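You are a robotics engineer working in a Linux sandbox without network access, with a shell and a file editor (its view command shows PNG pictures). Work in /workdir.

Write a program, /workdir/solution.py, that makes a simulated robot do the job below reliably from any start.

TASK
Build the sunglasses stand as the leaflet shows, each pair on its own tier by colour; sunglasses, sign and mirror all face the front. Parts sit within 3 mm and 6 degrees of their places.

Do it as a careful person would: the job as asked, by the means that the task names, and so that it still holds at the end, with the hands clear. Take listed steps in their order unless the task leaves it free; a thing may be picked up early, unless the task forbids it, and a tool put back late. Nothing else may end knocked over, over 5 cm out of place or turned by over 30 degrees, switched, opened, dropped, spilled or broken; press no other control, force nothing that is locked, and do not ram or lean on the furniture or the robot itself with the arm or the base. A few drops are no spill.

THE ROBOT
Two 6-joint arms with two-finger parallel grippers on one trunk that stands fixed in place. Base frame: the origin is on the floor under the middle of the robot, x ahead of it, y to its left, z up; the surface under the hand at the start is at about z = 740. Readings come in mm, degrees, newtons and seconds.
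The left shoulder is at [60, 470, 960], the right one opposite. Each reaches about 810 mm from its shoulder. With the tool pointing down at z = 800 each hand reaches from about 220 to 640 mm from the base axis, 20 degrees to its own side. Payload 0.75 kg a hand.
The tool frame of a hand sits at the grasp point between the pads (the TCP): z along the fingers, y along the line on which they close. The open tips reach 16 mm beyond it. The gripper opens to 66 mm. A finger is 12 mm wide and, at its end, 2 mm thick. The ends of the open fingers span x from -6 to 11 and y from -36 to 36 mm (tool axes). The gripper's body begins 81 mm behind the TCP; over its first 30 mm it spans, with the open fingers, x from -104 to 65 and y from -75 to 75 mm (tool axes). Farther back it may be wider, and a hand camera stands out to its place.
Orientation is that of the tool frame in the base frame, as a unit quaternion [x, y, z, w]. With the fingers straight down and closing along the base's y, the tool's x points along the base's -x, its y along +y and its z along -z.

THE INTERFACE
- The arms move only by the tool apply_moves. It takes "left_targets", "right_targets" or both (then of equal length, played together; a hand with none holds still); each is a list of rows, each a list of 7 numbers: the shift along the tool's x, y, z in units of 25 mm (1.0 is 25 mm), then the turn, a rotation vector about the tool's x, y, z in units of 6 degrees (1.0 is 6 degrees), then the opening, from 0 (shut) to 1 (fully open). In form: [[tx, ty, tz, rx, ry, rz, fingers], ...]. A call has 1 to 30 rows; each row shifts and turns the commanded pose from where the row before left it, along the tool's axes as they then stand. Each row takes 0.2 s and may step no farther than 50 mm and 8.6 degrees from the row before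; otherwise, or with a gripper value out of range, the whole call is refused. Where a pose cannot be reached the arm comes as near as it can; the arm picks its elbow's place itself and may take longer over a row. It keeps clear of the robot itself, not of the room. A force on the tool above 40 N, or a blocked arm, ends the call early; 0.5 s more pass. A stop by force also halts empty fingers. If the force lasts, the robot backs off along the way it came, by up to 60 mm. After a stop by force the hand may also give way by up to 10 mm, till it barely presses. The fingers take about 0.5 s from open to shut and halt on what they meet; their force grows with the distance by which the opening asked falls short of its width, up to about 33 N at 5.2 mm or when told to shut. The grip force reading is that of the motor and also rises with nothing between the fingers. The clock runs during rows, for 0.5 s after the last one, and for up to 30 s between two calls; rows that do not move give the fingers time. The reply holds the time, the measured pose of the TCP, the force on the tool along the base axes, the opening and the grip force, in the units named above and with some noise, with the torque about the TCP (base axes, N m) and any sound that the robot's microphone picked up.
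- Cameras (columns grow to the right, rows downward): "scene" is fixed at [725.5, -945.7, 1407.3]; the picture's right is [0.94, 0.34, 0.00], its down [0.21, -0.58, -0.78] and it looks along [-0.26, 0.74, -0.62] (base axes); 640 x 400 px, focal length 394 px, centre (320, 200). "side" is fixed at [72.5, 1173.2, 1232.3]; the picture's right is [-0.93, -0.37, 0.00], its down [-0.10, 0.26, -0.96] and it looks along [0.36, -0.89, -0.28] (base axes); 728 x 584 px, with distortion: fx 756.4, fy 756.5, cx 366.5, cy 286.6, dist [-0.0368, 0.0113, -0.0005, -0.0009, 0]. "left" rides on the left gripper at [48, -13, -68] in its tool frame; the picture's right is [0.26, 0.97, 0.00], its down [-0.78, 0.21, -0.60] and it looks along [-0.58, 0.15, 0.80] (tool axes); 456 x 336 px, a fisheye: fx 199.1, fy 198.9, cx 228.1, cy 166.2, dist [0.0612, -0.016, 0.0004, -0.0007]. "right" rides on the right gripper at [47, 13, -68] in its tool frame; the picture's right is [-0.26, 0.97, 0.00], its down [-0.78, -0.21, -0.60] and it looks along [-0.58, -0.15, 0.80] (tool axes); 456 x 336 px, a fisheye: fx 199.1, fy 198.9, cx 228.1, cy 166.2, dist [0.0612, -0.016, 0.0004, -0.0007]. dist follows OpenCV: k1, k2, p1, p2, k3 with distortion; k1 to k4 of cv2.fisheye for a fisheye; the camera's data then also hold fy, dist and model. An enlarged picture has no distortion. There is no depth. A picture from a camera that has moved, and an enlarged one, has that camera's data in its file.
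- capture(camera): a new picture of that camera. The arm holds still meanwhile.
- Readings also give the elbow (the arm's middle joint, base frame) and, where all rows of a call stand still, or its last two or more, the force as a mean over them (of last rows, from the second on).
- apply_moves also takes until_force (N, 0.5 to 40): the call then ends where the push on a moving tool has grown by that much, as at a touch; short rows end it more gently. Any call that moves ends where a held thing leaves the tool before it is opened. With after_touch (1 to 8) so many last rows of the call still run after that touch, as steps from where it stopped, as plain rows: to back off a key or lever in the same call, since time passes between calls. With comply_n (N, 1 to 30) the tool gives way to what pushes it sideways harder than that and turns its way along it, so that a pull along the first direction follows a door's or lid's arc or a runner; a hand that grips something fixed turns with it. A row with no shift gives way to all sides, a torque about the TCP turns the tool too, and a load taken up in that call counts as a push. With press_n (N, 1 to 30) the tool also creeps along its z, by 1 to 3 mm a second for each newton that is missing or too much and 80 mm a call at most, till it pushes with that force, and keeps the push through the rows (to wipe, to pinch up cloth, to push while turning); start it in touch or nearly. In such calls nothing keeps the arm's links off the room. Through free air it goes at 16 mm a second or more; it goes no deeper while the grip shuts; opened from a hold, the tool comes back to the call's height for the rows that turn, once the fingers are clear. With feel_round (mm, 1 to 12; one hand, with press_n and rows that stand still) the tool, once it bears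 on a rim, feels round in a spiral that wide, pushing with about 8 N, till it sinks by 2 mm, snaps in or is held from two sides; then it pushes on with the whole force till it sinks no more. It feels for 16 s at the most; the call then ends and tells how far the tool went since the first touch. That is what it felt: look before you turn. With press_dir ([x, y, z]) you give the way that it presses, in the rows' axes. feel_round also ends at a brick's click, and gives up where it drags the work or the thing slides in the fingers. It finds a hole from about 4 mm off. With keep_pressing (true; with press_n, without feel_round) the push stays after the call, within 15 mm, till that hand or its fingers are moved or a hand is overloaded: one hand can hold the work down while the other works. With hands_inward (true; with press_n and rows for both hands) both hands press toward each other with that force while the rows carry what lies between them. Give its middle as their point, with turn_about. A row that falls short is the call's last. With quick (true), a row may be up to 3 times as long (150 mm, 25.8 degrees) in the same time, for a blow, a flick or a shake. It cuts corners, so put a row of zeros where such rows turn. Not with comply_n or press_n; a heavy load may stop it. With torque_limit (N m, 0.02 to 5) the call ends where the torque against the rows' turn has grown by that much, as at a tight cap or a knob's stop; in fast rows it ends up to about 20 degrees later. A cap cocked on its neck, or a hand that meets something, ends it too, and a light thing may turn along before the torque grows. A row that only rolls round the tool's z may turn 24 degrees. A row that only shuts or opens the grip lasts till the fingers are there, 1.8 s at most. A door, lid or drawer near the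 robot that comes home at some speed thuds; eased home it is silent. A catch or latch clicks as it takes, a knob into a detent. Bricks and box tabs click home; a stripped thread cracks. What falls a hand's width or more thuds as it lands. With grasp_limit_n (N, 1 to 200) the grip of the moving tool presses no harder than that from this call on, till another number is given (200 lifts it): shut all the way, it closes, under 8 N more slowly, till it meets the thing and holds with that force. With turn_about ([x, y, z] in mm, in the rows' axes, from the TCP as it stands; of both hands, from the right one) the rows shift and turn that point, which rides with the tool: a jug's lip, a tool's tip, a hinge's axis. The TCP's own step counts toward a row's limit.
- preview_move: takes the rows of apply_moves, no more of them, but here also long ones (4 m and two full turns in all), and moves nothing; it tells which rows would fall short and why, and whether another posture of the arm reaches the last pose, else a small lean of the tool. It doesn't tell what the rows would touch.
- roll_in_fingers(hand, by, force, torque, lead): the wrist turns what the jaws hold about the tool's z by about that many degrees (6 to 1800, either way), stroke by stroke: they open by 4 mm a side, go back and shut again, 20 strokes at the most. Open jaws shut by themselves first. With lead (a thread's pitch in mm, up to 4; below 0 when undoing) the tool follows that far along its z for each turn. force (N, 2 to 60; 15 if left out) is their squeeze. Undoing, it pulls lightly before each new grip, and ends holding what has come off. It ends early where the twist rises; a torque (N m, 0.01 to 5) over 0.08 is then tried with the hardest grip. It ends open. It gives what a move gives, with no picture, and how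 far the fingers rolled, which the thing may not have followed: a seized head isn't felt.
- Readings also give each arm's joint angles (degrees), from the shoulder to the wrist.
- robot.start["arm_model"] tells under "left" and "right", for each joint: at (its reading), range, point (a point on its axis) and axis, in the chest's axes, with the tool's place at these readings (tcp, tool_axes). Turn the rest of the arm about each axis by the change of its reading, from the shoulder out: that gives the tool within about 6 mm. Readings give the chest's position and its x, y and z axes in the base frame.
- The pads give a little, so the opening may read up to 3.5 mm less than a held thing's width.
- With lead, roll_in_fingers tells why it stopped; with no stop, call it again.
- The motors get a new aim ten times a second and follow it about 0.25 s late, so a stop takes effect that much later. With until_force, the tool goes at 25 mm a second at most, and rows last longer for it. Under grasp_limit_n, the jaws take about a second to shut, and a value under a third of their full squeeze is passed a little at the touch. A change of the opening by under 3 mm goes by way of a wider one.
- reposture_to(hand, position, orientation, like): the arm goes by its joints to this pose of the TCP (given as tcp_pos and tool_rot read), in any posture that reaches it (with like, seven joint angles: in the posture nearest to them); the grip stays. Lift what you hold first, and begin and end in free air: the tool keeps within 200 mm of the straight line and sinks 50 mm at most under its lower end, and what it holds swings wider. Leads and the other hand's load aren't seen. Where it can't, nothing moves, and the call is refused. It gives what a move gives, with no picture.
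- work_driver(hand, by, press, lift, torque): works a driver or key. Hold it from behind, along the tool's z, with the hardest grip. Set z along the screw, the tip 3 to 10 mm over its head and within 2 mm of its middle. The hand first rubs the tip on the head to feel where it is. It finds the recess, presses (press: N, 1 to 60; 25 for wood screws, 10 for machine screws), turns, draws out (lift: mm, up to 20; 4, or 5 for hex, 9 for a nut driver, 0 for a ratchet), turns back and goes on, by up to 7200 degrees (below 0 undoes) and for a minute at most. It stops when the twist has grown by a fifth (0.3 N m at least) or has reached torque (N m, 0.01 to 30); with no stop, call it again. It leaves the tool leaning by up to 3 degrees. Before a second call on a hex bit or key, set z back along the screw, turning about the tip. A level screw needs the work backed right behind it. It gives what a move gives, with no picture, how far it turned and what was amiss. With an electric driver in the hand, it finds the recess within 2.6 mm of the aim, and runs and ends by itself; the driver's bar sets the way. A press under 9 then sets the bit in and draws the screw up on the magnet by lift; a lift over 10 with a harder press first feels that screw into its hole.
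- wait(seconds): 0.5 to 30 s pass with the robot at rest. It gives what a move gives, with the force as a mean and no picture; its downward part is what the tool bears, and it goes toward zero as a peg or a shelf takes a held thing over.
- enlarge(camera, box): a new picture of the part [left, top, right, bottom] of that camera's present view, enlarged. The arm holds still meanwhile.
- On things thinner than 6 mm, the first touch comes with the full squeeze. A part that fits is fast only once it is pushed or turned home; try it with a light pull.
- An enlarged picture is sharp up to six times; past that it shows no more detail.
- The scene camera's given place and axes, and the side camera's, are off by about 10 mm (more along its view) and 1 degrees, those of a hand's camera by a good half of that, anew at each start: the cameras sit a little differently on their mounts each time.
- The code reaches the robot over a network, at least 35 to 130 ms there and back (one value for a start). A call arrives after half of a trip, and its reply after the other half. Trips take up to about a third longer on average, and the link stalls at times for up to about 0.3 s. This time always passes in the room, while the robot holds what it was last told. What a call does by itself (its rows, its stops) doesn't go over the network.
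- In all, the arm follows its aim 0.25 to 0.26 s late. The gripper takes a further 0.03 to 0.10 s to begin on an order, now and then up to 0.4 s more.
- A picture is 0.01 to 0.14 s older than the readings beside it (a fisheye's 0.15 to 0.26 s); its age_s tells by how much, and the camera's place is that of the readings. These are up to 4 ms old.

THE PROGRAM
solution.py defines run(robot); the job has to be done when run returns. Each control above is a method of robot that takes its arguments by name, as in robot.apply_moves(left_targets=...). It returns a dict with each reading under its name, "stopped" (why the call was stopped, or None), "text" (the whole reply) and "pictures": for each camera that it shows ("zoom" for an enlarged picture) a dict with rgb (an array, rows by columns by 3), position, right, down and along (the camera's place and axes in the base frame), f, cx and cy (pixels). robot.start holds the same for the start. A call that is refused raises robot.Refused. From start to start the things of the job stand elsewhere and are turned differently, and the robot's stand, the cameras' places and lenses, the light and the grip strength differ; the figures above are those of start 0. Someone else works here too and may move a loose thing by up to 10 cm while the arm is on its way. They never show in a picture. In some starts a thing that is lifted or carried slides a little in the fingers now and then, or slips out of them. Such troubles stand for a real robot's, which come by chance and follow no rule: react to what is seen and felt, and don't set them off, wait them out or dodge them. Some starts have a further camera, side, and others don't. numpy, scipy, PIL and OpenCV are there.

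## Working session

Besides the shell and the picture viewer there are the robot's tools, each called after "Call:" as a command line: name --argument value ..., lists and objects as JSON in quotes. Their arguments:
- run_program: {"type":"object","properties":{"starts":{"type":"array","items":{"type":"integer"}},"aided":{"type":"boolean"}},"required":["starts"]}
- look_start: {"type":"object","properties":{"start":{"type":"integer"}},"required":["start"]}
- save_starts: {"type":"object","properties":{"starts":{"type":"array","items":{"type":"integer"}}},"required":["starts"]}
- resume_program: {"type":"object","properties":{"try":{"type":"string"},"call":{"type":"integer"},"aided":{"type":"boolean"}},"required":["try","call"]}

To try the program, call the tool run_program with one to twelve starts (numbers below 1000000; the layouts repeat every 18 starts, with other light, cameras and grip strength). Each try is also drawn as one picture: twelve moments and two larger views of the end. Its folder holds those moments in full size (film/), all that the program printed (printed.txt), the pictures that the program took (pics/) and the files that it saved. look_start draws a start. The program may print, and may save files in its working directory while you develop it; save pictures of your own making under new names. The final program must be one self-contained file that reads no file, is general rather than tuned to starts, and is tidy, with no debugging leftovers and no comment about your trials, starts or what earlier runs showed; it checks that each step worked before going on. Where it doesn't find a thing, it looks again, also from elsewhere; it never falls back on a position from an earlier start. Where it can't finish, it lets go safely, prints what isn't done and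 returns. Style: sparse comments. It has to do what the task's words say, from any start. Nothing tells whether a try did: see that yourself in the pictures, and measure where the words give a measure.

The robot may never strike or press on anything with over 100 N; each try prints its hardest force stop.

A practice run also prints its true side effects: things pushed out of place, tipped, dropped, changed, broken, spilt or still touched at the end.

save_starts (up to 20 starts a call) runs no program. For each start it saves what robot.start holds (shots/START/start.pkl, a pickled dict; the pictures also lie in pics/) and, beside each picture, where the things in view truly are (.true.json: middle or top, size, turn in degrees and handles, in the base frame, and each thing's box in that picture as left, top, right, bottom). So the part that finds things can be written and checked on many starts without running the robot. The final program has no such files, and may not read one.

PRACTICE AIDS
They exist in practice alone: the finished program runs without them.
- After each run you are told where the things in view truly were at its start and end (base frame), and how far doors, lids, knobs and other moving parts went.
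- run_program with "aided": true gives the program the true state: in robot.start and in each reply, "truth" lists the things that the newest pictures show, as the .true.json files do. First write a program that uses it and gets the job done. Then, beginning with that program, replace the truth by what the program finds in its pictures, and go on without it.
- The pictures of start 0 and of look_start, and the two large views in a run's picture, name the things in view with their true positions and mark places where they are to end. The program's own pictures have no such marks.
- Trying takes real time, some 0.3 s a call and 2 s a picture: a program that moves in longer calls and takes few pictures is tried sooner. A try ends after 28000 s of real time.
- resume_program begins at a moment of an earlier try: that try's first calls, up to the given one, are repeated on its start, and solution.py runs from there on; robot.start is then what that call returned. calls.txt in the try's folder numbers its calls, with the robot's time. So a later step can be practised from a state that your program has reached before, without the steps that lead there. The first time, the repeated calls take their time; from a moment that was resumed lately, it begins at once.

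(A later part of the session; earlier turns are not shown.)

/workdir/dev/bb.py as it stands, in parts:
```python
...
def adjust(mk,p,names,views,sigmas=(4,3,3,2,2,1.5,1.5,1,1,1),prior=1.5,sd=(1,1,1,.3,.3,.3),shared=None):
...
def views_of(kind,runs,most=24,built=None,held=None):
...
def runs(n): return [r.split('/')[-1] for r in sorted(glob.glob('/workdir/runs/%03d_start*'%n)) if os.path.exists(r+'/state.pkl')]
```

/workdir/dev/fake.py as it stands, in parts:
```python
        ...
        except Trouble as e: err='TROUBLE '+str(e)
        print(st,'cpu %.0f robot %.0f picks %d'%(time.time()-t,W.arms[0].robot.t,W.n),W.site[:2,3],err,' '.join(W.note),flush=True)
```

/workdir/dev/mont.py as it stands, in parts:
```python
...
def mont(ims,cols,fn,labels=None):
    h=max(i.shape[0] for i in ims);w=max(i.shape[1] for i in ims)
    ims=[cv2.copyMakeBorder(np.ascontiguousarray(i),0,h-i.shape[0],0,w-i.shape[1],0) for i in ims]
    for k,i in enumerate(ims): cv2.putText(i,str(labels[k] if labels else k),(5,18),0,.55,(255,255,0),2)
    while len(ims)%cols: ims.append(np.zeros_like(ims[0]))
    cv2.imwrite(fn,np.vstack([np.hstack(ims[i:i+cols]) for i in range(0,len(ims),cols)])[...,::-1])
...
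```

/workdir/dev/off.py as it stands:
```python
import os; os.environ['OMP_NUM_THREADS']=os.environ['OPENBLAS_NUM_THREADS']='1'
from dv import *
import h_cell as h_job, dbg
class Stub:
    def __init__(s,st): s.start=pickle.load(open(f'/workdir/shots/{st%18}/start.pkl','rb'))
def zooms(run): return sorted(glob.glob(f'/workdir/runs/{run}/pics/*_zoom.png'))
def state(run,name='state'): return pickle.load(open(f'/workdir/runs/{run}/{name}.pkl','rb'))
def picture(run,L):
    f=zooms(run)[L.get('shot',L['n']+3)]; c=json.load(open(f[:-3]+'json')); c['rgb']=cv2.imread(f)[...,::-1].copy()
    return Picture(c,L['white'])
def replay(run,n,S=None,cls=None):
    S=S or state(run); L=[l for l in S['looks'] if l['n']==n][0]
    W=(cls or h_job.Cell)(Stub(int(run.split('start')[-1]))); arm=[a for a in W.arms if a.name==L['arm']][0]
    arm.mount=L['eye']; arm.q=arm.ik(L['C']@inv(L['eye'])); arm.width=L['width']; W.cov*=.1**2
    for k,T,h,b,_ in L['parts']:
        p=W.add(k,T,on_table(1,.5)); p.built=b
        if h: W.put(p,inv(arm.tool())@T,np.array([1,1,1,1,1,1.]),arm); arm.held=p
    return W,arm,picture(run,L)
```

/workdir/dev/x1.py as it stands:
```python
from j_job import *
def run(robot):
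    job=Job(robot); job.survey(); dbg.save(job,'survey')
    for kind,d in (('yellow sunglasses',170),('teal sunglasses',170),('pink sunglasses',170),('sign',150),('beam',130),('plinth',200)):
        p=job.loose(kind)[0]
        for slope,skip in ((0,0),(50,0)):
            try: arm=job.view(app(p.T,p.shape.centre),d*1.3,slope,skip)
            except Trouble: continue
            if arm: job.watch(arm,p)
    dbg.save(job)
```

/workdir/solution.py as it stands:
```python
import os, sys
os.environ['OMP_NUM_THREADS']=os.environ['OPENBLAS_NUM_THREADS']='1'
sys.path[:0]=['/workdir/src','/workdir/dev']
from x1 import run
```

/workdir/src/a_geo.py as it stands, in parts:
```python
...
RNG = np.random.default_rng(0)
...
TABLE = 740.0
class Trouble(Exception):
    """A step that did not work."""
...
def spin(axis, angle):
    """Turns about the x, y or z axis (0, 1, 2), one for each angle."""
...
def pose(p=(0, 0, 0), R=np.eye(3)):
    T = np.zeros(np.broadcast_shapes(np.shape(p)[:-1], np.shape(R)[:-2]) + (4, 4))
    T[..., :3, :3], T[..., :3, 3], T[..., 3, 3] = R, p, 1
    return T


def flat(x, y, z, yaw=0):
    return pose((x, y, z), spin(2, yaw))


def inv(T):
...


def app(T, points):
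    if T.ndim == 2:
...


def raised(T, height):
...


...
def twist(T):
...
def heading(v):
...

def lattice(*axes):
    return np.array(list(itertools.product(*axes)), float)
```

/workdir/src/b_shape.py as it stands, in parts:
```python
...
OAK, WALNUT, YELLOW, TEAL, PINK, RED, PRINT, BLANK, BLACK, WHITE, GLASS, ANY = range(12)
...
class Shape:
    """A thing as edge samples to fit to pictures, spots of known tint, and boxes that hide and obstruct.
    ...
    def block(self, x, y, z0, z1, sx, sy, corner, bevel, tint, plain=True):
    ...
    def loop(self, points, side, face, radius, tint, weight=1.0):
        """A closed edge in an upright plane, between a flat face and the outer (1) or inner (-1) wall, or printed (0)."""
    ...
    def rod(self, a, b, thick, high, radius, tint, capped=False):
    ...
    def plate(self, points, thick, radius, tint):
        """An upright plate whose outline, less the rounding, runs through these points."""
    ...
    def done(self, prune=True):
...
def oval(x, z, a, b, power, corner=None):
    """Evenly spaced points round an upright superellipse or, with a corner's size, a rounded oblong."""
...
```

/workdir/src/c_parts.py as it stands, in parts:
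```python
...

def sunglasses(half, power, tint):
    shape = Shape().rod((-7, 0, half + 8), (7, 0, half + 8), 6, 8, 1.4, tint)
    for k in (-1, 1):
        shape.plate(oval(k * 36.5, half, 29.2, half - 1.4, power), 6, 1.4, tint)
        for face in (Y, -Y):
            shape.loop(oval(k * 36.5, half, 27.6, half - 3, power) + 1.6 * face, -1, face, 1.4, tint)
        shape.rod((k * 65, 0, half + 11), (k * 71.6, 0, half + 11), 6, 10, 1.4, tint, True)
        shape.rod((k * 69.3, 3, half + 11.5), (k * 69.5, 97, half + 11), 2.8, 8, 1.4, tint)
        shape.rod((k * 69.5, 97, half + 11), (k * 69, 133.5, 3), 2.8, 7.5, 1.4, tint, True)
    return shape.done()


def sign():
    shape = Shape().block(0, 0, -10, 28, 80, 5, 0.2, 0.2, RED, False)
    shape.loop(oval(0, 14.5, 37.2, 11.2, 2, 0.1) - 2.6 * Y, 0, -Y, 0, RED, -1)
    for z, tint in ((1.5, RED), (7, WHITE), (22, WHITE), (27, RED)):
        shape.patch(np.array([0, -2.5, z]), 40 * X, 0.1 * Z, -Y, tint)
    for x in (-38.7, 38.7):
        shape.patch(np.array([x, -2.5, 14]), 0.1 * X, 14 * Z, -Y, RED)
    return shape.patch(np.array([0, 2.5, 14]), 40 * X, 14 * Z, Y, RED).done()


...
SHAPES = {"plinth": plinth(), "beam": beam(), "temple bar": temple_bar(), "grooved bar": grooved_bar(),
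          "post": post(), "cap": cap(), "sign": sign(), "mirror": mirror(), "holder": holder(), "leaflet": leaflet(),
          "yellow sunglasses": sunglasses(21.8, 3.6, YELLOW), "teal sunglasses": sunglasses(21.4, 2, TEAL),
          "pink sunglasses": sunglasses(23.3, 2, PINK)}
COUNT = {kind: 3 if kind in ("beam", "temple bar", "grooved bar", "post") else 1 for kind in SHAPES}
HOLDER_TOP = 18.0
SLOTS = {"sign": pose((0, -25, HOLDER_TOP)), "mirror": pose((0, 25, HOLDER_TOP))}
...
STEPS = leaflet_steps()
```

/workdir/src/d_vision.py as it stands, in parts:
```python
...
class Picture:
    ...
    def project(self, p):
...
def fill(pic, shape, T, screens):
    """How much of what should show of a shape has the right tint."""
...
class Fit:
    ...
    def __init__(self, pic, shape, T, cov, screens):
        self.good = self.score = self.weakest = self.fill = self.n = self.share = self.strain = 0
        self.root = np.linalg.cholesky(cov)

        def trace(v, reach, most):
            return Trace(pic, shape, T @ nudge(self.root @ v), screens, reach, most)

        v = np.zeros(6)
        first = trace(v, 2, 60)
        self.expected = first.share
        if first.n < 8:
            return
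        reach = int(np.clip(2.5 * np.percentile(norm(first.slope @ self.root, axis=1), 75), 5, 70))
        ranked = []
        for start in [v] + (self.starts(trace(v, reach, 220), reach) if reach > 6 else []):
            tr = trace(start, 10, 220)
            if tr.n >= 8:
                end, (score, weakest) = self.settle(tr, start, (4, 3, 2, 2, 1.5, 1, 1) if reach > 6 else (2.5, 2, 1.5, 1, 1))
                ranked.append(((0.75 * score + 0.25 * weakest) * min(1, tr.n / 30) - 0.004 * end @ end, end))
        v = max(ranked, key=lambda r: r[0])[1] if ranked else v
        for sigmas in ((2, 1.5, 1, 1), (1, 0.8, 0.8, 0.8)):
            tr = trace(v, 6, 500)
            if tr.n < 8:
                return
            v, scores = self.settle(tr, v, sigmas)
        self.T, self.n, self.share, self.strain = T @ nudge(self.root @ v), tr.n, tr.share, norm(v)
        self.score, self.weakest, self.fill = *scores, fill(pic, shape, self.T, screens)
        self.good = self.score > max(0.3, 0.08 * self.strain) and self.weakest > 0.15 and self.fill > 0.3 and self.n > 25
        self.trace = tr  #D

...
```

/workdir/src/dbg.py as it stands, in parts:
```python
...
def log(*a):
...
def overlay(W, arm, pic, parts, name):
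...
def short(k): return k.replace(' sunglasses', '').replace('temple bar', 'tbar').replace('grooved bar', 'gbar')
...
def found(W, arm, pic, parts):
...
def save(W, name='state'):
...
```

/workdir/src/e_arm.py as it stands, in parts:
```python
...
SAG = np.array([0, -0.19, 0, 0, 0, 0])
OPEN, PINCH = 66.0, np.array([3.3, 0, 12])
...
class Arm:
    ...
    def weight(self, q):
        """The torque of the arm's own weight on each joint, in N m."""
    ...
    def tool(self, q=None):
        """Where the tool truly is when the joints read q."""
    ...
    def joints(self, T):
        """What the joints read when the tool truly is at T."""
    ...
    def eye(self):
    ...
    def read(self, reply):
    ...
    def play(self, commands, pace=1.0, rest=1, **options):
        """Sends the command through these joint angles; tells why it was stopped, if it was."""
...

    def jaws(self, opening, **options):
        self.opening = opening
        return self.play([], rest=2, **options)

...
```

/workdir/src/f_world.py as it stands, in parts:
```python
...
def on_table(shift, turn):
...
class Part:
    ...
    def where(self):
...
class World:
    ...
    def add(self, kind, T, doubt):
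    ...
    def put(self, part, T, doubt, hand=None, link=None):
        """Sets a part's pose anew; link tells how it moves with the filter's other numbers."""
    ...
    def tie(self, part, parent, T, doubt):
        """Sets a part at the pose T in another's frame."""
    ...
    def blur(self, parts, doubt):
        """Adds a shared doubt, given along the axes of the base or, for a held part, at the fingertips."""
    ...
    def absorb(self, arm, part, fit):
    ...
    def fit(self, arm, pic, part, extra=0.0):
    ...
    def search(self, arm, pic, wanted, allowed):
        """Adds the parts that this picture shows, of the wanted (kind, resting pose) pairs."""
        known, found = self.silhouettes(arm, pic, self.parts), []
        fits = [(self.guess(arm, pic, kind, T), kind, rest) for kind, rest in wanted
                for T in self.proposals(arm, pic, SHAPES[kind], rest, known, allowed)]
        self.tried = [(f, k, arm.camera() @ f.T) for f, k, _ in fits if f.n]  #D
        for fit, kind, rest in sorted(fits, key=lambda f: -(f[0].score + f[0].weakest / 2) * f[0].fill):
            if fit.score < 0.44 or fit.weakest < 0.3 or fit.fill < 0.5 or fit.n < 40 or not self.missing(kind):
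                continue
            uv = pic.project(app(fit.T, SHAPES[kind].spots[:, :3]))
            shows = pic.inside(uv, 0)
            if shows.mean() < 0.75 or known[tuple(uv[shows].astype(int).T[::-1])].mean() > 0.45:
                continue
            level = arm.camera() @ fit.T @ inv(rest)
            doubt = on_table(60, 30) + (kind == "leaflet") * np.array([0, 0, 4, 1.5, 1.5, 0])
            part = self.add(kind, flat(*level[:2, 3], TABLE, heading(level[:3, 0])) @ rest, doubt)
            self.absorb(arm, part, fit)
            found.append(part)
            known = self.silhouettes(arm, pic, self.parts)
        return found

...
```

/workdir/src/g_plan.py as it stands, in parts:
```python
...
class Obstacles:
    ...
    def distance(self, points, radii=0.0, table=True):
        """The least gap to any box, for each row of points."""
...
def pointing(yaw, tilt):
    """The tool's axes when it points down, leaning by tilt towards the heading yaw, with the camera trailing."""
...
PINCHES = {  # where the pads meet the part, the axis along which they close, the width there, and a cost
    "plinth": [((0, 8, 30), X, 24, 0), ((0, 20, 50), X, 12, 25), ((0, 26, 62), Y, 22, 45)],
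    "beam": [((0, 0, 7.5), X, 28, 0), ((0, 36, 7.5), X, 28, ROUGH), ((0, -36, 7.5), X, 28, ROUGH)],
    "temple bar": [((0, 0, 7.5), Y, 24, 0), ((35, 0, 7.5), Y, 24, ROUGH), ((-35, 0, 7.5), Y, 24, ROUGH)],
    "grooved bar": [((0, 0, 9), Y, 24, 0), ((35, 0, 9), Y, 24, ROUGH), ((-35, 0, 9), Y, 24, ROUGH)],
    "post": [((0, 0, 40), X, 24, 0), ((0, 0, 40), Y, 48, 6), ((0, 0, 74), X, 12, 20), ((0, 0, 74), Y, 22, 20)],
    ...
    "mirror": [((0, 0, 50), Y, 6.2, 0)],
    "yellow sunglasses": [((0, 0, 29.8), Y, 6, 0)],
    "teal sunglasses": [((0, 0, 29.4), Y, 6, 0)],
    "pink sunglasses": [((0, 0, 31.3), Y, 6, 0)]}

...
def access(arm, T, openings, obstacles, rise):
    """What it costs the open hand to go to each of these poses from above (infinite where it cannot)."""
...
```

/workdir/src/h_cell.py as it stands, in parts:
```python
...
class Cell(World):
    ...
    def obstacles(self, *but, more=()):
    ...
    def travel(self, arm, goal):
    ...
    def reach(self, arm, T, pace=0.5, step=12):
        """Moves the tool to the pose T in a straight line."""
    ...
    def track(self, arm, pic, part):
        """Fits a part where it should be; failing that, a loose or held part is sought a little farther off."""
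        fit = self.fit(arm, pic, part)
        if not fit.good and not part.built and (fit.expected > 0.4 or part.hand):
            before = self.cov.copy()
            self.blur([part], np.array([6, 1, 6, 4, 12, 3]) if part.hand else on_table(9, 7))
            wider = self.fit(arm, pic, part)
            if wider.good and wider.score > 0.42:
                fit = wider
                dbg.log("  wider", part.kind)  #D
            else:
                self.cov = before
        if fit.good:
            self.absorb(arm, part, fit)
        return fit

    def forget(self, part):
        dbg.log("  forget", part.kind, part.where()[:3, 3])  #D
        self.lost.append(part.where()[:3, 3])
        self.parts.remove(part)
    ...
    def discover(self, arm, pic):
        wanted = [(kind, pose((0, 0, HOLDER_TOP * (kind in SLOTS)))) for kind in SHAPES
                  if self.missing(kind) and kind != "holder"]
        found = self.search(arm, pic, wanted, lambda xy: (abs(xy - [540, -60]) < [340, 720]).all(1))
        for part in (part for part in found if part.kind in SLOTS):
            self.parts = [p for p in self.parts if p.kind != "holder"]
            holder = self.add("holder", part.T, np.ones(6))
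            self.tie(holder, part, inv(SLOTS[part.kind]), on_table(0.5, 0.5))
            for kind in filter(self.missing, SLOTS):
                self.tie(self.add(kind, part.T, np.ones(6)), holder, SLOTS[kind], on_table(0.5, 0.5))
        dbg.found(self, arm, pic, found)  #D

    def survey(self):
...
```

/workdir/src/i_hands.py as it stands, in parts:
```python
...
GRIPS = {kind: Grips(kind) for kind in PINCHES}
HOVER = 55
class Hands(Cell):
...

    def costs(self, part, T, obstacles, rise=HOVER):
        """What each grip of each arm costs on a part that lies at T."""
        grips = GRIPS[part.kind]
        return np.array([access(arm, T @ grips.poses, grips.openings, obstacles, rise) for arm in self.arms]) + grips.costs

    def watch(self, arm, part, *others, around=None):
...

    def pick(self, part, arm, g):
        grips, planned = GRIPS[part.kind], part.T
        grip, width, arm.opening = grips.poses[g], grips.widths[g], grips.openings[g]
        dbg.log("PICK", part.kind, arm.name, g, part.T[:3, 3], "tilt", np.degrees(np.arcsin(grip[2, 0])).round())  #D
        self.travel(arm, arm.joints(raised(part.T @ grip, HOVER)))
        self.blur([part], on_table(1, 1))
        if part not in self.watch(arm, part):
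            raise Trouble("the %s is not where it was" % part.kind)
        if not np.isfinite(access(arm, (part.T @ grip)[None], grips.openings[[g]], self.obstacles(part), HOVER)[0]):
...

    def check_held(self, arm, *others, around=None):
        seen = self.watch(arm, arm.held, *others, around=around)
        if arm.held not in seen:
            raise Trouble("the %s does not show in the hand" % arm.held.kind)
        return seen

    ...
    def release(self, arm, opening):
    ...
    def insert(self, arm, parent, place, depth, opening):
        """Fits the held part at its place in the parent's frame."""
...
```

View /workdir/v/m.jpg

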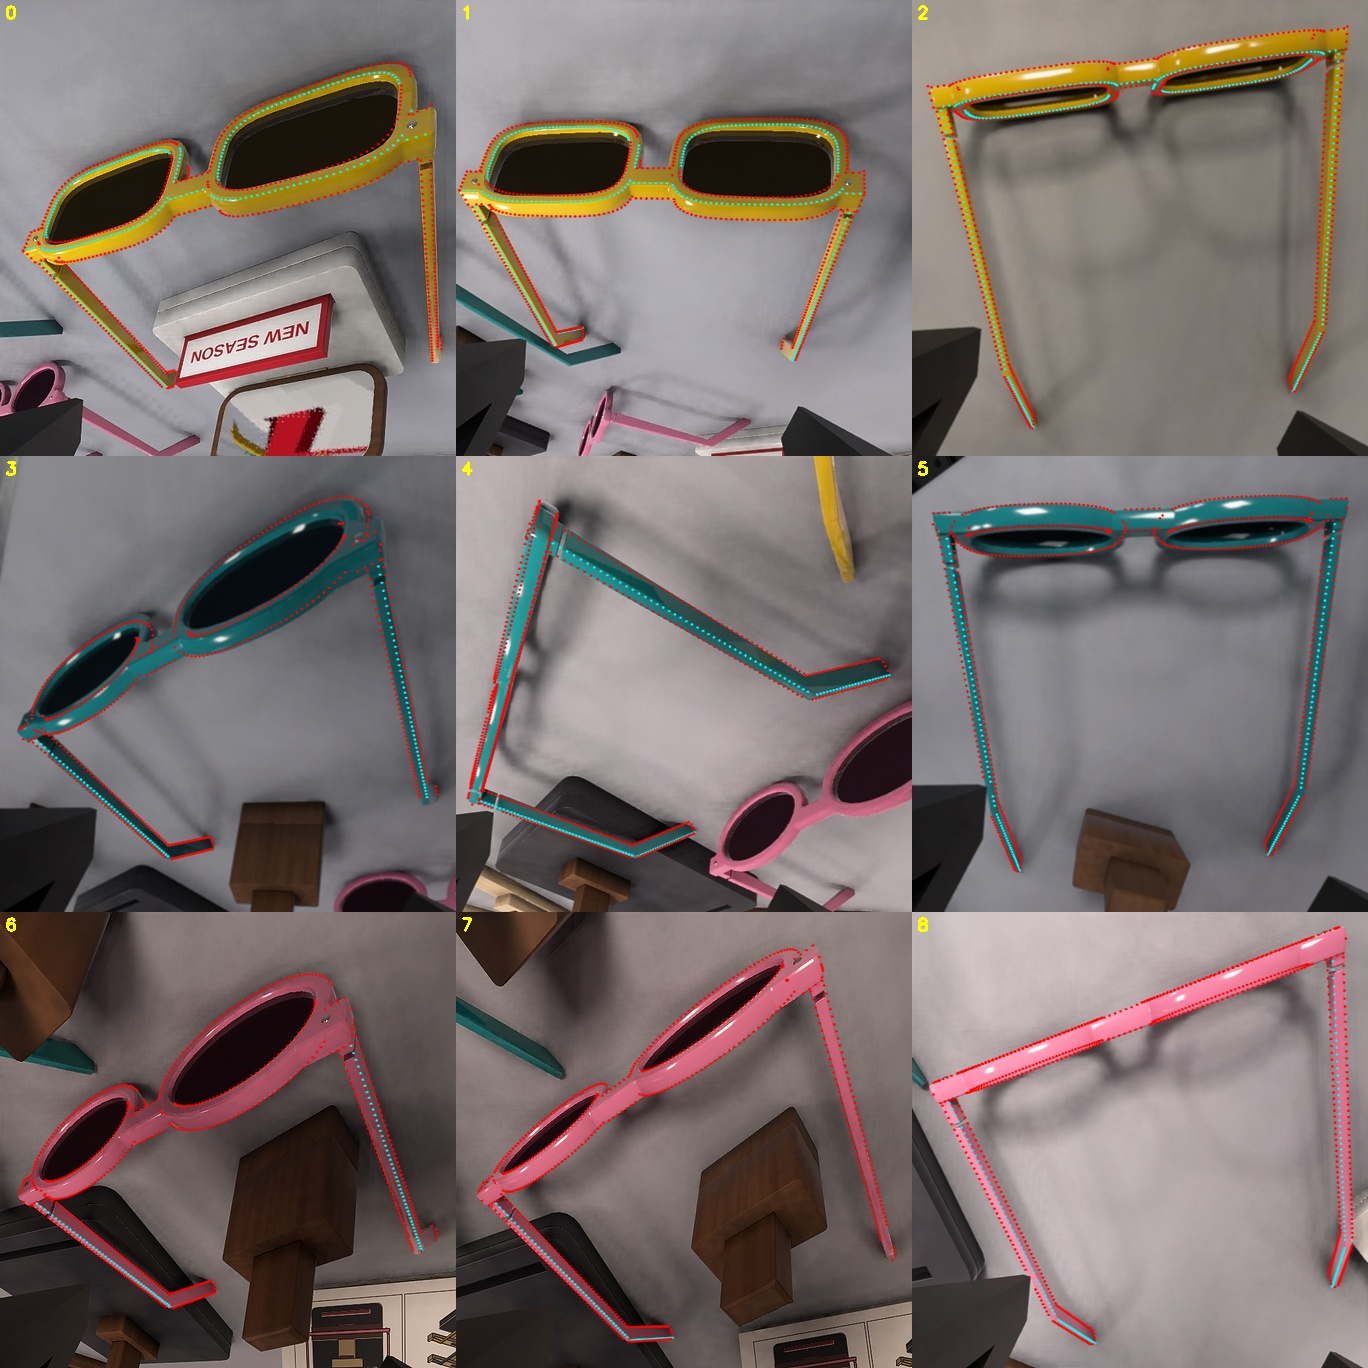

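```bash
cd /workdir/src; python - <<'E'
s=open('c_parts.py').read()
a=s.index('def sunglasses'); b=s.index('def sign')
s=s[:a]+'''def sunglasses(half, power, tint, sweep=0.0):
    shape = Shape().rod((-7, 0, half + 8), (7, 0, half + 8), 6, 8, 1.4, tint)
    for k in (-1, 1):
        rims = [oval(0, 0, 30.7 - inset, half - inset, power) for inset in (1.4, 3.3)]
        outer, inner = (p + [k * 36.5, 0, half] + sweep * np.outer(np.maximum(k * p[:, 0], 0) * p[:, 2].clip(0), Z + k * X)
                        for p in rims)
        shape.plate(outer, 6, 1.4, tint)
        for face in (Y, -Y):
            shape.loop(inner + 1.6 * face, -1, face, 1.4, tint)
        shape.rod((k * 65, 0, half + 11), (k * 71.8, 0, half + 11), 6, 10, 1.4, tint, True)
        shape.rod((k * 69.5, 3, half + 11), (k * 69.5, 96, half + 11), 3.2, 8, 1.3, tint)
        shape.rod((k * 69.5, 96, half + 11), (k * 69.5, 133, 1.5), 3.2, 8, 1.3, tint, True)
    return shape.done()


'''+s[b:]
open('c_parts.py','w').write(s)
E
cd ../dev; export OMP_NUM_THREADS=1 OPENBLAS_NUM_THREADS=1; cat > w6.py <<'E'
from bb import *
import c_parts as C
R=runs(13)+runs(12)+runs(11)+runs(10); ims=[]
def score(s,V):
    f=[Fit(v[0],s,v[1],np.diag([1,1,.7,.4,.4,.4])**2,v[2]) for v in V]; return np.mean([x.score for x in f]).round(3)
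V=views_of('teal sunglasses',R,16)
for half in(20,20.7,21.4): print(half,[(sw,score(C.sunglasses(half,2,TEAL,sw),V)) for sw in(0,.005,.01,.015,.02)])
V=views_of('yellow sunglasses',R,16)
for half in(21,21.8,22.4): print(half,[(sw,score(C.sunglasses(half,sw,YELLOW),V)) for sw in(3.2,3.6,4)])
def sign(g):
    shape = Shape().block(0, 0, -10, g.h, g.w, g.t, 0.2, 0.2, RED, False)
    return shape.loop(oval(0, g.z, g.a, g.b, 2, 0.1) - (g.t/2+.1) * Y, 0, -Y, 0, RED, -1)
V=[v for v in views_of('sign',[r for r in R if 'start30' not in r],20)]
p=dict(h=28,w=80,t=5,z=14.5,a=37.2,b=11.2); p=adjust(sign,p,list(p),V,sigmas=(3,2,2,1.5,1.5,1,1),sd=(1,1,.5,.3,.3,.3))
S=state('013_start31')
for r in('013_start31','013_start33','013_start35'):
    S=state(r); L=[l for l in S['looks'] if any(k=='sign' and s[1]>50 for k,T,h,b,s in l['parts'])][-1]
    W,arm,pic=replay(r,L['n'],S); ims.append(overlay(W,arm,pic))
mont(ims,3,'/workdir/v/m.jpg')
E
python w6.py
```

```text
20 [(0, np.float64(0.509)), (0.005, np.float64(0.527)), (0.01, np.float64(0.52)), (0.015, np.float64(0.509)), (0.02, np.float64(0.506))]
20.7 [(0, np.float64(0.51)), (0.005, np.float64(0.528)), (0.01, np.float64(0.517)), (0.015, np.float64(0.506)), (0.02, np.float64(0.503))]
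21.4 [(0, np.float64(0.5)), (0.005, np.float64(0.515)), (0.01, np.float64(0.502)), (0.015, np.float64(0.494)), (0.02, np.float64(0.491))]
21 [(3.2, np.float64(0.525)), (3.6, np.float64(0.518)), (4, np.float64(0.513))]
21.8 [(3.2, np.float64(0.519)), (3.6, np.float64(0.509)), (4, np.float64(0.506))]
22.4 [(3.2, np.float64(0.499)), (3.6, np.float64(0.493)), (4, np.float64(0.491))]
h=27.96(0.23) w=80.21(0.15) t=5.19(0.04) z=14.51(0.24) a=37.17(0.07) b=11.20(0.03) score [0.4  0.53 0.81] 20 shared [-0. -0.  0.  0. -0.  0.]
```

View /workdir/v/m.jpg

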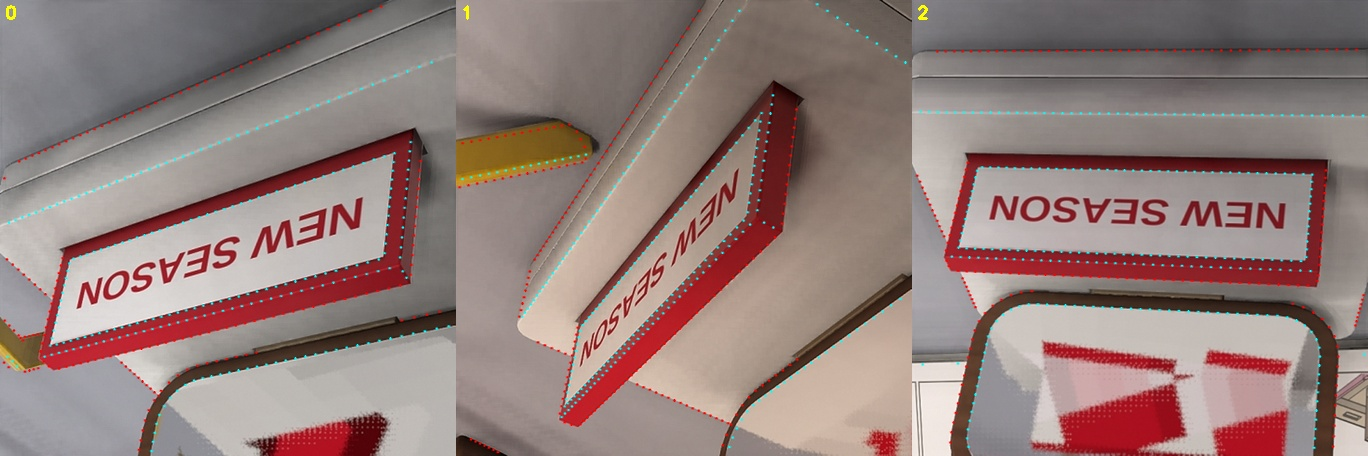

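```bash
cd /workdir/src; python - <<'E'
s=open('c_parts.py').read()
s=s.replace("sunglasses(21.8, 3.6, YELLOW)","sunglasses(21.5, 3.3, YELLOW)").replace("sunglasses(21.4, 2, TEAL)","sunglasses(20.8, 2, TEAL, 0.005)").replace("sunglasses(23.3, 2, PINK)","sunglasses(23.2, 2, PINK)")
open('c_parts.py','w').write(s)

s=open('g_plan.py').read()
s=s.replace('''    "beam": [((0, 0, 7.5), X, 28, 0), ((0, 36''','''    "beam": [((0, 0, 7.5), X, 28, 0), ((0, 0, 19.5), Y, 48, 20), ((0, 36''')
s=s.replace("(0, 0, 29.8)","(0, 0, 29.5)").replace("(0, 0, 29.4)","(0, 0, 29)").replace("(0, 0, 31.3)","(0, 0, 31)")
open('g_plan.py','w').write(s)

s=open('d_vision.py').read()
s=s.replace('''        self.good = self.score = self.weakest = self.fill = self.n = self.share = self.strain = 0''','''        self.good = self.score = self.weakest = self.fill = self.facing = self.n = self.share = self.strain = 0''')
s=s.replace('''        self.good = self.score > max(''','''        self.facing = self.fill - fill(pic, shape, self.T @ HALF_TURN, screens)
        self.good = self.score > max(''')
open('d_vision.py','w').write(s)
s=open('a_geo.py').read()
s=s.replace('''def lattice(*axes):
    return np.array(list(itertools.product(*axes)), float)
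''','''def lattice(*axes):
    return np.array(list(itertools.product(*axes)), float)


def about(point, turn):
    """Turns about the upright through a point."""
    return pose(point, spin(2, turn)) @ pose(-np.asarray(point, float))


HALF_TURN = flat(0, 0, 0, 180)
''')
open('a_geo.py','w').write(s)
s=open('f_world.py').read()
s=s.replace('''            uv = pic.project(app(fit.T, SHAPES[kind].spots[:, :3]))
''','''            if kind in SLOTS and fit.facing < 0.15:
                continue
            uv = pic.project(app(fit.T, SHAPES[kind].spots[:, :3]))
''')
open('f_world.py','w').write(s)

s=open('h_cell.py').read()
s=s.replace('''        if fit.good:
            self.absorb(arm, part, fit)
        return fit
''','''        if fit.good:
            self.absorb(arm, part, fit)
        if part.kind in SLOTS and fit.score > 0.45 and fit.facing < -0.3 and not (part.hand or part.built):
            dbg.log("  flip", part.kind)  #D
            self.tie(part, part, HALF_TURN, on_table(0.5, 0.5))
        return fit
''')
s=s.replace('''        for part in (part for part in found if part.kind in SLOTS):
            self.parts = [p for p in self.parts if p.kind != "holder"]
            holder = self.add("holder", part.T, np.ones(6))
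            self.tie(holder, part, inv(SLOTS[part.kind]), on_table(0.5, 0.5))
            for kind in filter(self.missing, SLOTS):
                self.tie(self.add(kind, part.T, np.ones(6)), holder, SLOTS[kind], on_table(0.5, 0.5))
        dbg.found(self, arm, pic, found)  #D
''','''        for part in [part for part in found if part.kind in SLOTS][:1]:
            self.place_holder(part)
        dbg.found(self, arm, pic, found)  #D

    def the(self, kind):
        return next((part for part in self.parts if part.kind == kind), None)

    def place_holder(self, part):
        """The holder stands under the sign or the mirror, with the other of the two in its second slot."""
        holder = self.the("holder") or self.add("holder", part.T, np.ones(6))
        self.tie(holder, part, inv(SLOTS[part.kind]), on_table(0.5, 0.5))
        for kind in SLOTS:
            other = self.the(kind) or self.add(kind, part.T, np.ones(6))
            if not (other is part or other.built or other.hand):
                self.tie(other, holder, SLOTS[kind], on_table(0.5, 0.5))
''')
open('h_cell.py','w').write(s)

s=open('i_hands.py').read()
a=s.index('    def pick('); b=s.index('    def check_held')
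s=s[:a]+'''    def approach(self, part, arm, grip, opening):
        """Takes the open hand down to the pose grip in the part's frame, by sight."""
        arm.opening = opening
        self.travel(arm, arm.joints(raised(part.T @ grip, HOVER)))
        self.blur([part], on_table(1, 1))
        if part not in self.watch(arm, part):
            raise Trouble("the %s is not where it was" % part.kind)
        if not np.isfinite(access(arm, (part.T @ grip)[None], np.array([opening]), self.obstacles(part), HOVER)[0]):
            raise Trouble("the %s has moved" % part.kind)
        self.reach(arm, raised(part.T @ grip, 25))
        self.reach(arm, raised(part.T @ grip, 5))
        self.watch(arm, part)

    def grasp(self, part, arm, g, skew=0):
        """Shuts the fingers on a part; a skewed hand turns it square to the pads."""
        grips = GRIPS[part.kind]
        grip, width, opening = grips.poses[g], grips.widths[g], grips.openings[g] + 0.5 * abs(skew)
        dbg.log("GRASP", part.kind, arm.name, g, part.T[:3, 3], "tilt", np.degrees(np.arcsin(grip[2, 0])).round())  #D
        aim = about(app(grip, PINCH), skew) @ grip
        self.approach(part, arm, aim, opening)
        for _ in range(4):
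            self.reach(arm, part.T @ aim)
            miss = app(inv(part.T) @ arm.tool(), PINCH) - app(grip, PINCH)
            dbg.log("  at grip", miss)  #D
            if norm(miss[:2]) < 2 and abs(miss[2]) < 1.2:
                break
        arm.jaws(0)
        dbg.log("  width", arm.width, width)  #D
        if not -4.5 < arm.width - width < 2 + 0.2 * abs(skew) or arm.width < 1:
            arm.jaws(opening)
            self.reach(arm, raised(arm.tool(), HOVER))
            raise Trouble("the fingers missed the %s" % part.kind)
        shift = app(inv(arm.tool()) @ part.T, app(grip, PINCH)) - PINCH
        self.put(part, pose(shift * [1, 0, 1]) @ inv(grip), np.array([1.5, 0.7, 1.5, 1.5, 2, 1]), arm)
        arm.held = part
        return opening

    def pick(self, part, arm, g):
        self.grasp(part, arm, g)
        self.reach(arm, raised(arm.tool(), HOVER - 10))
        self.check_held(arm)
        dbg.log("  held", twist(pose(-PINCH) @ part.T @ GRIPS[part.kind].poses[g] @ pose(PINCH)))  #D

    def drag(self, part, arm, g, goal, skew=0):
        """Slides a part over the table in the grip, without lifting it."""
        opening, bias = self.grasp(part, arm, g, skew), arm.bias.copy()
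        for _ in range(4):
            miss = (goal - part.where())[:3, 3] * [1, 1, 0]
            if norm(miss) > 5:
                self.reach(arm, goal @ inv(GRIPS[part.kind].poses[g]) @ GRIPS[part.kind].poses[g] @ inv(part.T), 0.15)
            dbg.log("  drag", miss, twist(inv(goal) @ part.where()), arm.force)  #D
        arm.relax(bias)
        self.release(arm, opening)
        self.put(part, flat(*part.T[:2, 3], TABLE + HOLDER_TOP * (part.kind in SLOTS), heading(part.T[:3, 0])),
                 on_table(4, 4))
        if part.kind in SLOTS:
            self.place_holder(part)
        self.reach(arm, raised(arm.tool(), HOVER))
        self.watch(arm, part)

    def draw_in(self, part):
        """Slides a part that no grip reaches towards a shoulder, with the shut fingertips pressed on its top."""
        spots = part.shape.spots[part.shape.spots[:, 3:6] @ part.T[2, :3] > 0.9, :3]
        spots, others, everything = app(part.T, spots), self.obstacles(part), self.obstacles()
        arm = min(self.arms, key=lambda arm: norm(arm.shoulder - part.T[:3, 3]))
        away = heading(part.T[:3, 3] - arm.shoulder)
        R = np.array([pointing(away, tilt) @ spin(2, roll) for tilt, roll in lattice(range(10, 51, 8), (0, 180))])
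        tips = R @ np.array([[-1.6, 0, 16], [8.3, 0, 16]]).T
        tips = np.where(tips[:, 2:, 0] < tips[:, 2:, 1], tips[..., 0], tips[..., 1])
        T = pose(spots[:, None] - tips, R).reshape(-1, 4, 4)
        spots, middle = np.repeat(spots, len(R), 0), app(part.T, part.shape.centre)
        off = abs(app(inv(part.T), spots) - part.shape.centre) / (part.shape.high - part.shape.low)
        cost = access(arm, raised(T, 3), np.zeros(len(T)), everything, HOVER) + 60 * off[:, :2].sum(1)
        cost += 0.5 * norm(spots - arm.shoulder, axis=1) + 30 * (1 + T[:, 2, 2])
        outline = app(part.T, part.shape.edges[::len(part.shape.edges) // 60, :3])

        def price(shift):
            room = others.distance(outline + np.linspace(0.2, 1, 5)[:, None, None] * shift, table=False).min()
            return min(self.costs(part, pose(shift) @ part.T, others).min(), 150) + 4 * max(8 - room, 0) + 0.2 * norm(shift)

        shift = min((-far * spin(2, away + turn)[:, 0] for far, turn in lattice((50, 80, 110), (0, -30, 30))), key=price)
        if not np.isfinite(cost.min()):
            raise Trouble("the %s is out of reach" % part.kind)
        touch = inv(part.T) @ T[cost.argmin()]
        dbg.log("DRAW", part.kind, part.T[:3, 3], app(inv(part.T), spots[cost.argmin()]), shift, price(shift))  #D
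        self.approach(part, arm, touch, 0)
        start, bias = raised(part.T @ touch, -9), arm.bias.copy()
        self.reach(arm, start, 0.15)
        dbg.log("  pressed", twist(inv(part.T @ touch) @ arm.tool()), arm.force)  #D
        before = arm.tool()
        self.reach(arm, pose(shift) @ start, 0.15)
        dbg.log("  drawn", (arm.tool() - before)[:3, 3], arm.force)  #D
        self.put(part, pose((arm.tool() - before)[:3, 3] * [1, 1, 0]) @ part.T, on_table(12, 10))
        arm.bias = bias
        self.reach(arm, raised(arm.tool(), HOVER + 25))
        self.watch(arm, part)
        dbg.log("  now", part.T[:3, 3], heading(part.T[:3, 0]))  #D

'''+s[b:]
s=s.replace("goal @ inv(GRIPS[part.kind].poses[g]) @ GRIPS[part.kind].poses[g] @ inv(part.T)","goal @ inv(part.T)")
open('i_hands.py','w').write(s)

s=open('e_arm.py').read()
s=s.replace('''    def jaws(self''','''    def relax(self, bias):
        """Takes the load off: commands the arm to where it is, with the bias that it had in free air."""
        self.play([self.q + bias + SAG * self.weight(self.q)])
        self.bias = bias

    def jaws(self''')
open('e_arm.py','w').write(s)
E
cat > j_job.py <<'E'
from i_hands import *  #D

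# ---------------------------------------------------------------- the job

RESTAGE = 45


def stand_at(T):
    poses = [T]
    for _, parent, place, _ in STEPS[1:]:
        poses.append(poses[parent] @ pose(place))
    return [(SHAPES[step[0]], T) for step, T in zip(STEPS, poses)]


def turns(kind):
    return [np.eye(4), HALF_TURN][:2 if SHAPES[kind].period == 180 else 1]


def track_between(start, end):
    n = 2 + int(norm((end - start)[:3, 3]) / 25)
    return pose(np.linspace(start[:3, 3], end[:3, 3], n), start[:3, :3])


class Job(Hands):
    def __init__(self, robot):
        super().__init__(robot)
        self.stand, self.site = [], None

    def loose(self, kind=None):
        return [p for p in self.parts if not p.built and p.kind in PINCHES and kind in (None, p.kind)]

    def fixtures(self, more=()):
        return Obstacles([(p.shape, p.T) for p in self.parts if p.kind in ("holder", "leaflet")] + [*more])

    def placing(self, kind, goal, obstacles, depth):
        """What each turn of the part, arm and grip costs at the goal."""
        costs = np.array([self.costs(kind, goal @ turn, obstacles, depth + 30) for turn in turns(kind)])
        return np.where(GRIPS[kind].firm, costs, np.inf)

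    def in_the_way(self, site):
        """The things that stand on the plinth's way to the site, or too near it."""
        plinth = self.the("plinth")

        def gap(part):
            local = app(inv(track_between(plinth.T, site)), app(part.T, part.shape.edges[::6, :3]))
            gaps = norm(np.maximum(abs(local[..., :2]) - [60, 86], 0), axis=-1)
            return min(gaps[1:].min() - 10, (gaps[-1] - np.where(local[-1, :, 2] > 40, 35, 0)).min())
        staying = norm((site - plinth.T)[:3, 3]) < 1
        return [part for part in self.parts if part is not plinth and gap(part) < (-9 if staying else 0)]

    def choose_site(self):
        """Where the stand is easiest to build. The plinth is too heavy to lift, so it keeps its heading."""
        here, fixtures = self.the("plinth").T, self.fixtures()
        taking = {}
        for kind in PINCHES:
            taking[kind] = np.array([self.costs(kind, p.T, fixtures) - GRIPS[kind].costs for p in self.loose(kind)])
            taking[kind] = np.minimum(taking[kind], np.inf if kind in SLOTS else RESTAGE).mean(0)
        sites = [here] + [pose((x, y, TABLE), here[:3, :3]) for x, y in lattice(range(330, 520, 30), range(-170, 200, 30))]
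        efforts = [sum(30 if part.kind in PINCHES and part.kind not in SLOTS else np.inf for part in self.in_the_way(site))
                   + 40 * (site is not here) + 0.1 * norm((site - here)[:3, 3]) for site in sites]
        best, chosen = np.inf, None
        for i in np.argsort(efforts):
            cost, stand = efforts[i], stand_at(sites[i])
            if app(sites[i], SHAPES["plinth"].corners)[:, 0].min() < 245 and i:
                continue
            for n in (18, 1, 3, 13, 4, 14, 5, 15, 17, 2, 16):
                if cost < best:
                    kind, _, _, depth = STEPS[n]
                    cost += (self.placing(kind, stand[n][1], self.fixtures(stand[:n]), depth) + taking[kind]).min()
            if cost < best:
                best, chosen = cost, sites[i]
        dbg.log("SITE", chosen is not None and chosen[:2, 3], heading(here[:3, 0]), best)  #D
        if chosen is None:
            raise Trouble("there is no place where the arms can build the stand")
        return chosen

    def shift(self, part, onward=None):
        """Moves a part to a free spot off the site from which it can be picked up for its onward way."""
        grips, others = GRIPS[part.kind], self.obstacles(part)
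        taking = self.costs(part.kind, part.T, others)
        track = [(SHAPES["plinth"], T) for T in track_between(self.the("plinth").T, self.site)]
        later = self.obstacles(part, more=stand_at(self.site) + track)
        spots = np.c_[RNG.uniform(300, 620, 1500), RNG.uniform(-680, 480, 1500), np.full(1500, TABLE)]
        spots = pose(spots, spin(2, RNG.uniform(0, 360, 1500)))
        outline = app(spots, part.shape.edges[::len(part.shape.edges) // 40, :3])
        room = later.distance(outline, table=False)
        far = norm(spots[:, :2, 3] - part.T[:2, 3], axis=1)
        bound = 0.02 * far + 0.8 * (50 - room) + np.where((room > 20) & (outline[..., 0].min(1) > 255), 0, np.inf)
        best = (np.inf,)
        for i in np.argsort(bound)[:150]:
            if bound[i] + taking.min() > best[0] - 25:
                break
            there = self.costs(part.kind, spots[i], later)
            cost = taking + there - grips.costs
            total = bound[i] + cost.min() + (there + (np.where(grips.firm, 0, np.inf) if onward is None else onward)).min()
            if total < best[0]:
                best = total, spots[i], *np.unravel_index(cost.argmin(), cost.shape)
        if not np.isfinite(best[0]):
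            raise Trouble("no way to move the %s" % part.kind)
        _, spot, a, g = best
        dbg.log("SHIFT", part.kind, part.T[:2, 3], spot[:2, 3], round(best[0]))  #D
        self.pick(part, self.arms[a], g)
        self.set_down(self.arms[a], spot, grips.openings[g])

    def bring(self, kind, goal, depth):
        """Picks up a part of this kind so that it can go to the goal; tells the arm, the turn and the opening."""
        grips = GRIPS[kind]
        for _ in range(5):
            options = []
            for part in self.loose(kind):
                others = self.obstacles(part)
                placing = self.placing(kind, goal, others, depth) - grips.costs
                taking = self.costs(kind, part.T, others)
                options.append(((taking + placing).min(), taking.min(), part, taking + placing, placing.min(0)))
            cost, taking, part, total, placing = min(options, key=lambda option: option[:2])
            if cost < (1e6 if kind in SLOTS else (placing + grips.costs).min() + RESTAGE):
                t, a, g = np.unravel_index(total.argmin(), total.shape)
                self.pick(part, self.arms[a], g)
                return self.arms[a], turns(kind)[t], grips.openings[g]
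            if np.isfinite(taking):
                self.shift(part, placing)
            else:
                self.draw_in(part)
        raise Trouble("no way to bring the %s" % kind)

    def turn_holder(self):
        """Where the sign or the mirror is out of reach, the holder is turned and drawn in a little by the sign."""
        sign, holder, grips = self.the("sign"), self.the("holder"), GRIPS["sign"]
        others, apart = self.obstacles(sign), self.obstacles(*map(self.the, ("holder", *SLOTS)))

        def price(move):
            around = [(SHAPES["holder"], move @ holder.T)]
            return sum(self.costs(kind, move @ self.the(kind).T, self.obstacles(*self.loose(), holder, more=around)).min()
                       for kind in SLOTS)
        if price(np.eye(4)) < 75:
            return
        options, arm = [], min(self.arms, key=lambda arm: norm(arm.shoulder - sign.T[:3, 3]))
        for skew, far, turn in lattice((0, -10, 10, -20, 20), (0, 15, 30), (0, -45, 45)):
            turned = about(sign.T[:3, 3], skew)
            move = pose(far * spin(2, heading(arm.shoulder - sign.T[:3, 3]) + turn)[:, 0]) @ turned
            cost = sum(access(arm, T @ sign.T @ grips.poses, grips.openings + 0.5 * abs(skew), others, HOVER)
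                       for T in (turned, move)) + grips.costs
            room = apart.distance(app(move @ holder.T, holder.shape.edges[:, :3]), table=False)
            options.append((price(move) + 0.3 * (cost.min() + far + abs(skew)) + 5 * max(5 - room, 0), cost.argmin(), move, skew))
        cost, g, move, skew = min(options, key=lambda option: option[0])
        dbg.log("HOLDER", price(np.eye(4)), cost, skew, (move @ holder.T - holder.T)[:2, 3])  #D
        if cost < price(np.eye(4)):
            self.drag(sign, arm, g, move @ sign.T, skew)

    def lay_plinth(self):
        plinth = self.the("plinth")
        for _ in range(4):
            self.site = self.choose_site()
            while self.in_the_way(self.site):
                self.shift(min(self.in_the_way(self.site), key=lambda p: self.costs(p.kind, p.T, self.obstacles(p)).min()))
            if norm((self.site - plinth.T)[:3, 3]) < 10:
                break
            track = track_between(plinth.T, self.site)
            costs = np.maximum.accumulate([self.costs("plinth", T, self.obstacles(plinth)) for T in track])
            costs = costs[1:] + 20 * np.arange(len(track) - 1)[::-1, None, None]
            if not np.isfinite(costs.min()):
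                raise Trouble("the plinth cannot be moved")
            i, a, g = np.unravel_index(costs.argmin(), costs.shape)
            self.drag(plinth, self.arms[a], g, track[i + 1])
        plinth.built = True
        self.stand.append(plinth)

    def add_part(self, kind, parent, place, depth):
        parent, plinth = self.stand[parent], self.stand[0]
        upright = next(turn for turn in (np.eye(4), HALF_TURN) if (parent.T @ turn)[:3, 0] @ plinth.T[:3, 0] > 0)
        place = upright @ pose(place)
        place = place @ flat(0, 0, 0, np.clip(heading((inv(parent.T @ place) @ plinth.T)[:3, 0]), -0.5, 0.5))
        arm, turn, opening = self.bring(kind, parent.T @ place, depth)
        part = arm.held
        self.insert(arm, parent, place @ turn, depth, opening)
        self.stand.append(part)

    def build(self):
        self.turn_holder()
        self.lay_plinth()
        for step in STEPS[1:]:
            self.add_part(*step)


def run(robot):
    job = Job(robot)
    try:
        job.survey()
        dbg.save(job, "survey")  #D
        job.build()
    except Trouble as trouble:
        print("Not done:", trouble)
    finally:  #D
        dbg.save(job)  #D
E
python - <<'E'
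s=open('i_hands.py').read()
s=s.replace('''    def costs(self, part, T, obstacles, rise=HOVER):
        """What each grip of each arm costs on a part that lies at T."""
        grips = GRIPS[part.kind]''','''    def costs(self, kind, T, obstacles, rise=HOVER):
        """What each grip of each arm costs on a part that lies at T."""
        grips = GRIPS[kind]''')
s=s.replace("self.costs(part, pose(shift)","self.costs(part.kind, pose(shift)")
open('i_hands.py','w').write(s)
s=open('../dev/fake.py').read()
a=s.index("    def pick("); b=s.index("EXTRA=")
s=s[:a]+'''    def grasp(s,part,arm,g,*a):
        arm.robot.grab=J.GRIPS[part.kind].widths[g]-1; s.n+=1; G=J.GRIPS[part.kind].poses[g]; s.note.append('%s%s%d'%(dbg.short(part.kind)[:2],arm.name[0].upper(),round(np.degrees(np.arctan2(G[2,0],-G[2,2]))))); return super().grasp(part,arm,g,*a)
    def set_down(s,*a): s.note[-1]='('+s.note[-1]+')'; return super().set_down(*a)
    def draw_in(s,p): s.note.append('DRAW'); return super().draw_in(p)
'''+s[b:]
s=s.replace("W.site[:2,3],err","W.site is not None and W.site[:2,3].round(),err")
open('../dev/fake.py','w').write(s)
E
cd ../dev; export OMP_NUM_THREADS=1 OPENBLAS_NUM_THREADS=1; (python fake.py "range(9)" > /tmp/a.txt 2>&1 &  python fake.py "range(9,18)" > /tmp/b.txt 2>&1; wait); cat /tmp/a.txt /tmp/b.txt
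```

```text
0 cpu 15 robot 922 picks 22 [360. -20.]  (teL0) (poL0) plR0 siL36 beR9 tbR0 gbR0 yeL18 poR0 beR0 tbR0 DRAW gbR0 teL27 poL9 beR27 tbR0 DRAW gbR27 (piL0) piL45 poR-36 caR36 miL45
1 cpu 16 robot 906 picks 21 [360. -50.]  (poL0) (beR0) plR9 siL-9 beR0 tbR9 gbR45 yeL-9 poR0 beR0 tbR27 DRAW gbR36 teR-18 poL36 beR27 tbR36 DRAW gbR0 piL-27 poL36 caR36 miL45
2 cpu 13 robot 412 picks 10 [360.  10.] TROUBLE the grooved bar has moved (poL0) plL45 siL0 beR9 tbR18 gbR9 yeL0 poL0 beR45 tbR27 DRAW
3 cpu 15 robot 214 picks 6 [450.  70.] TROUBLE no way to move the grooved bar (teL0) (piL9) plL27 siL0 beR27 tbR9
4 cpu 16 robot 557 picks 13 [330.  10.] TROUBLE no way to move the temple bar plR0 siL18 beR0 tbR27 gbR18 yeL0 poR0 beR27 tbR36 gbR18 teL36 poR27 beR18
5 cpu 13 robot 656 picks 15 [360. -80.] TROUBLE the grooved bar has moved (poL0) plR0 siL9 beR0 tbR0 gbR0 yeL18 poR0 beR0 DRAW tbR0 gbR0 teL18 poL27 beR0 DRAW tbR18 DRAW
6 cpu 14 robot 676 picks 16 [330. -20.] TROUBLE out of the right arm's reach (teL0) (poL9) plR0 siL27 beR0 tbR18 gbR0 yeL18 poL0 beR0 tbR36 gbR18 teL36 poR0 beR45 tbR36
7 cpu 1 robot 20 picks 1 False TROUBLE there is no place where the arms can build the stand siL9
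8 cpu 15 robot 557 picks 14 [330. 130.] TROUBLE no way to move the grooved bar (yeL0) (teL0) (poR-9) (piL27) plR-36 siL0 beR18 tbR0 (gbR0) gbL27 yeL0 poL9 beR-27 tbR9
9 cpu 8 robot 99 picks 2 [577. 121.] TROUBLE no way to move the temple bar siL36 beL18
10 cpu 1 robot 0 picks 0 False TROUBLE there is no place where the arms can build the stand 
11 cpu 11 robot 153 picks 4 [499.   5.] TROUBLE no way to move the temple bar (teL0) (siL0) siR-36 beR45
12 cpu 11 robot 870 picks 21 [360.  70.]  (teL0) (piL0) plL9 siL0 beR27 tbR9 gbR18 yeL0 poL0 beR36 tbR9 gbR27 teL0 poR45 beR-27 tbR18 DRAW gbL0 piL9 poR27 caR45 miL18
13 cpu 18 robot 603 picks 14 [330. -20.] TROUBLE no way to move the temple bar (poL0) plR27 siL27 beR0 tbR18 gbR0 yeL18 poL0 beR0 tbR36 gbR0 teL27 poL0 beR9
14 cpu 7 robot 693 picks 15 [432. -35.] TROUBLE the post is out of reach siL0 beR9 tbR18 gbR27 yeL9 poR9 beR18 tbR27 DRAW gbR0 teL18 poL36 beR36 tbR36 DRAW gbR18 piL27 DRAW
15 cpu 15 robot 923 picks 23 [360. -50.]  (teL0) (piL0) (poL27) plR45 siL0 beR0 tbR0 gbR0 yeL0 poL27 beR0 tbR9 gbR36 teL9 poL-36 beR9 tbR27 gbR36 (piL0) piL18 poL36 caR27 miL54
16 cpu 17 robot 629 picks 15 [330.  10.] TROUBLE no way to move the temple bar (teL0) (poL27) plR27 siL18 beR0 tbR27 gbR36 yeL0 poL0 beR9 tbR36 gbR-45 teL-9 poL27 beR18
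17 cpu 12 robot 922 picks 22 [360. -80.]  siL45 (poL9) plR0 siL-27 beR0 tbR0 gbR0 yeL18 poR0 beR0 tbR0 gbR0 teL18 poL27 beR0 DRAW tbR9 DRAW gbR27 piL27 (poL0) poL45 caR18 miL54
```

```bash
cd /workdir; sed -i 's/from x1 import run/from j_job import run/' solution.py
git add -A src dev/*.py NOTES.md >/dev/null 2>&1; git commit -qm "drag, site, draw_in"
```

```text
bash: git: command not found
```

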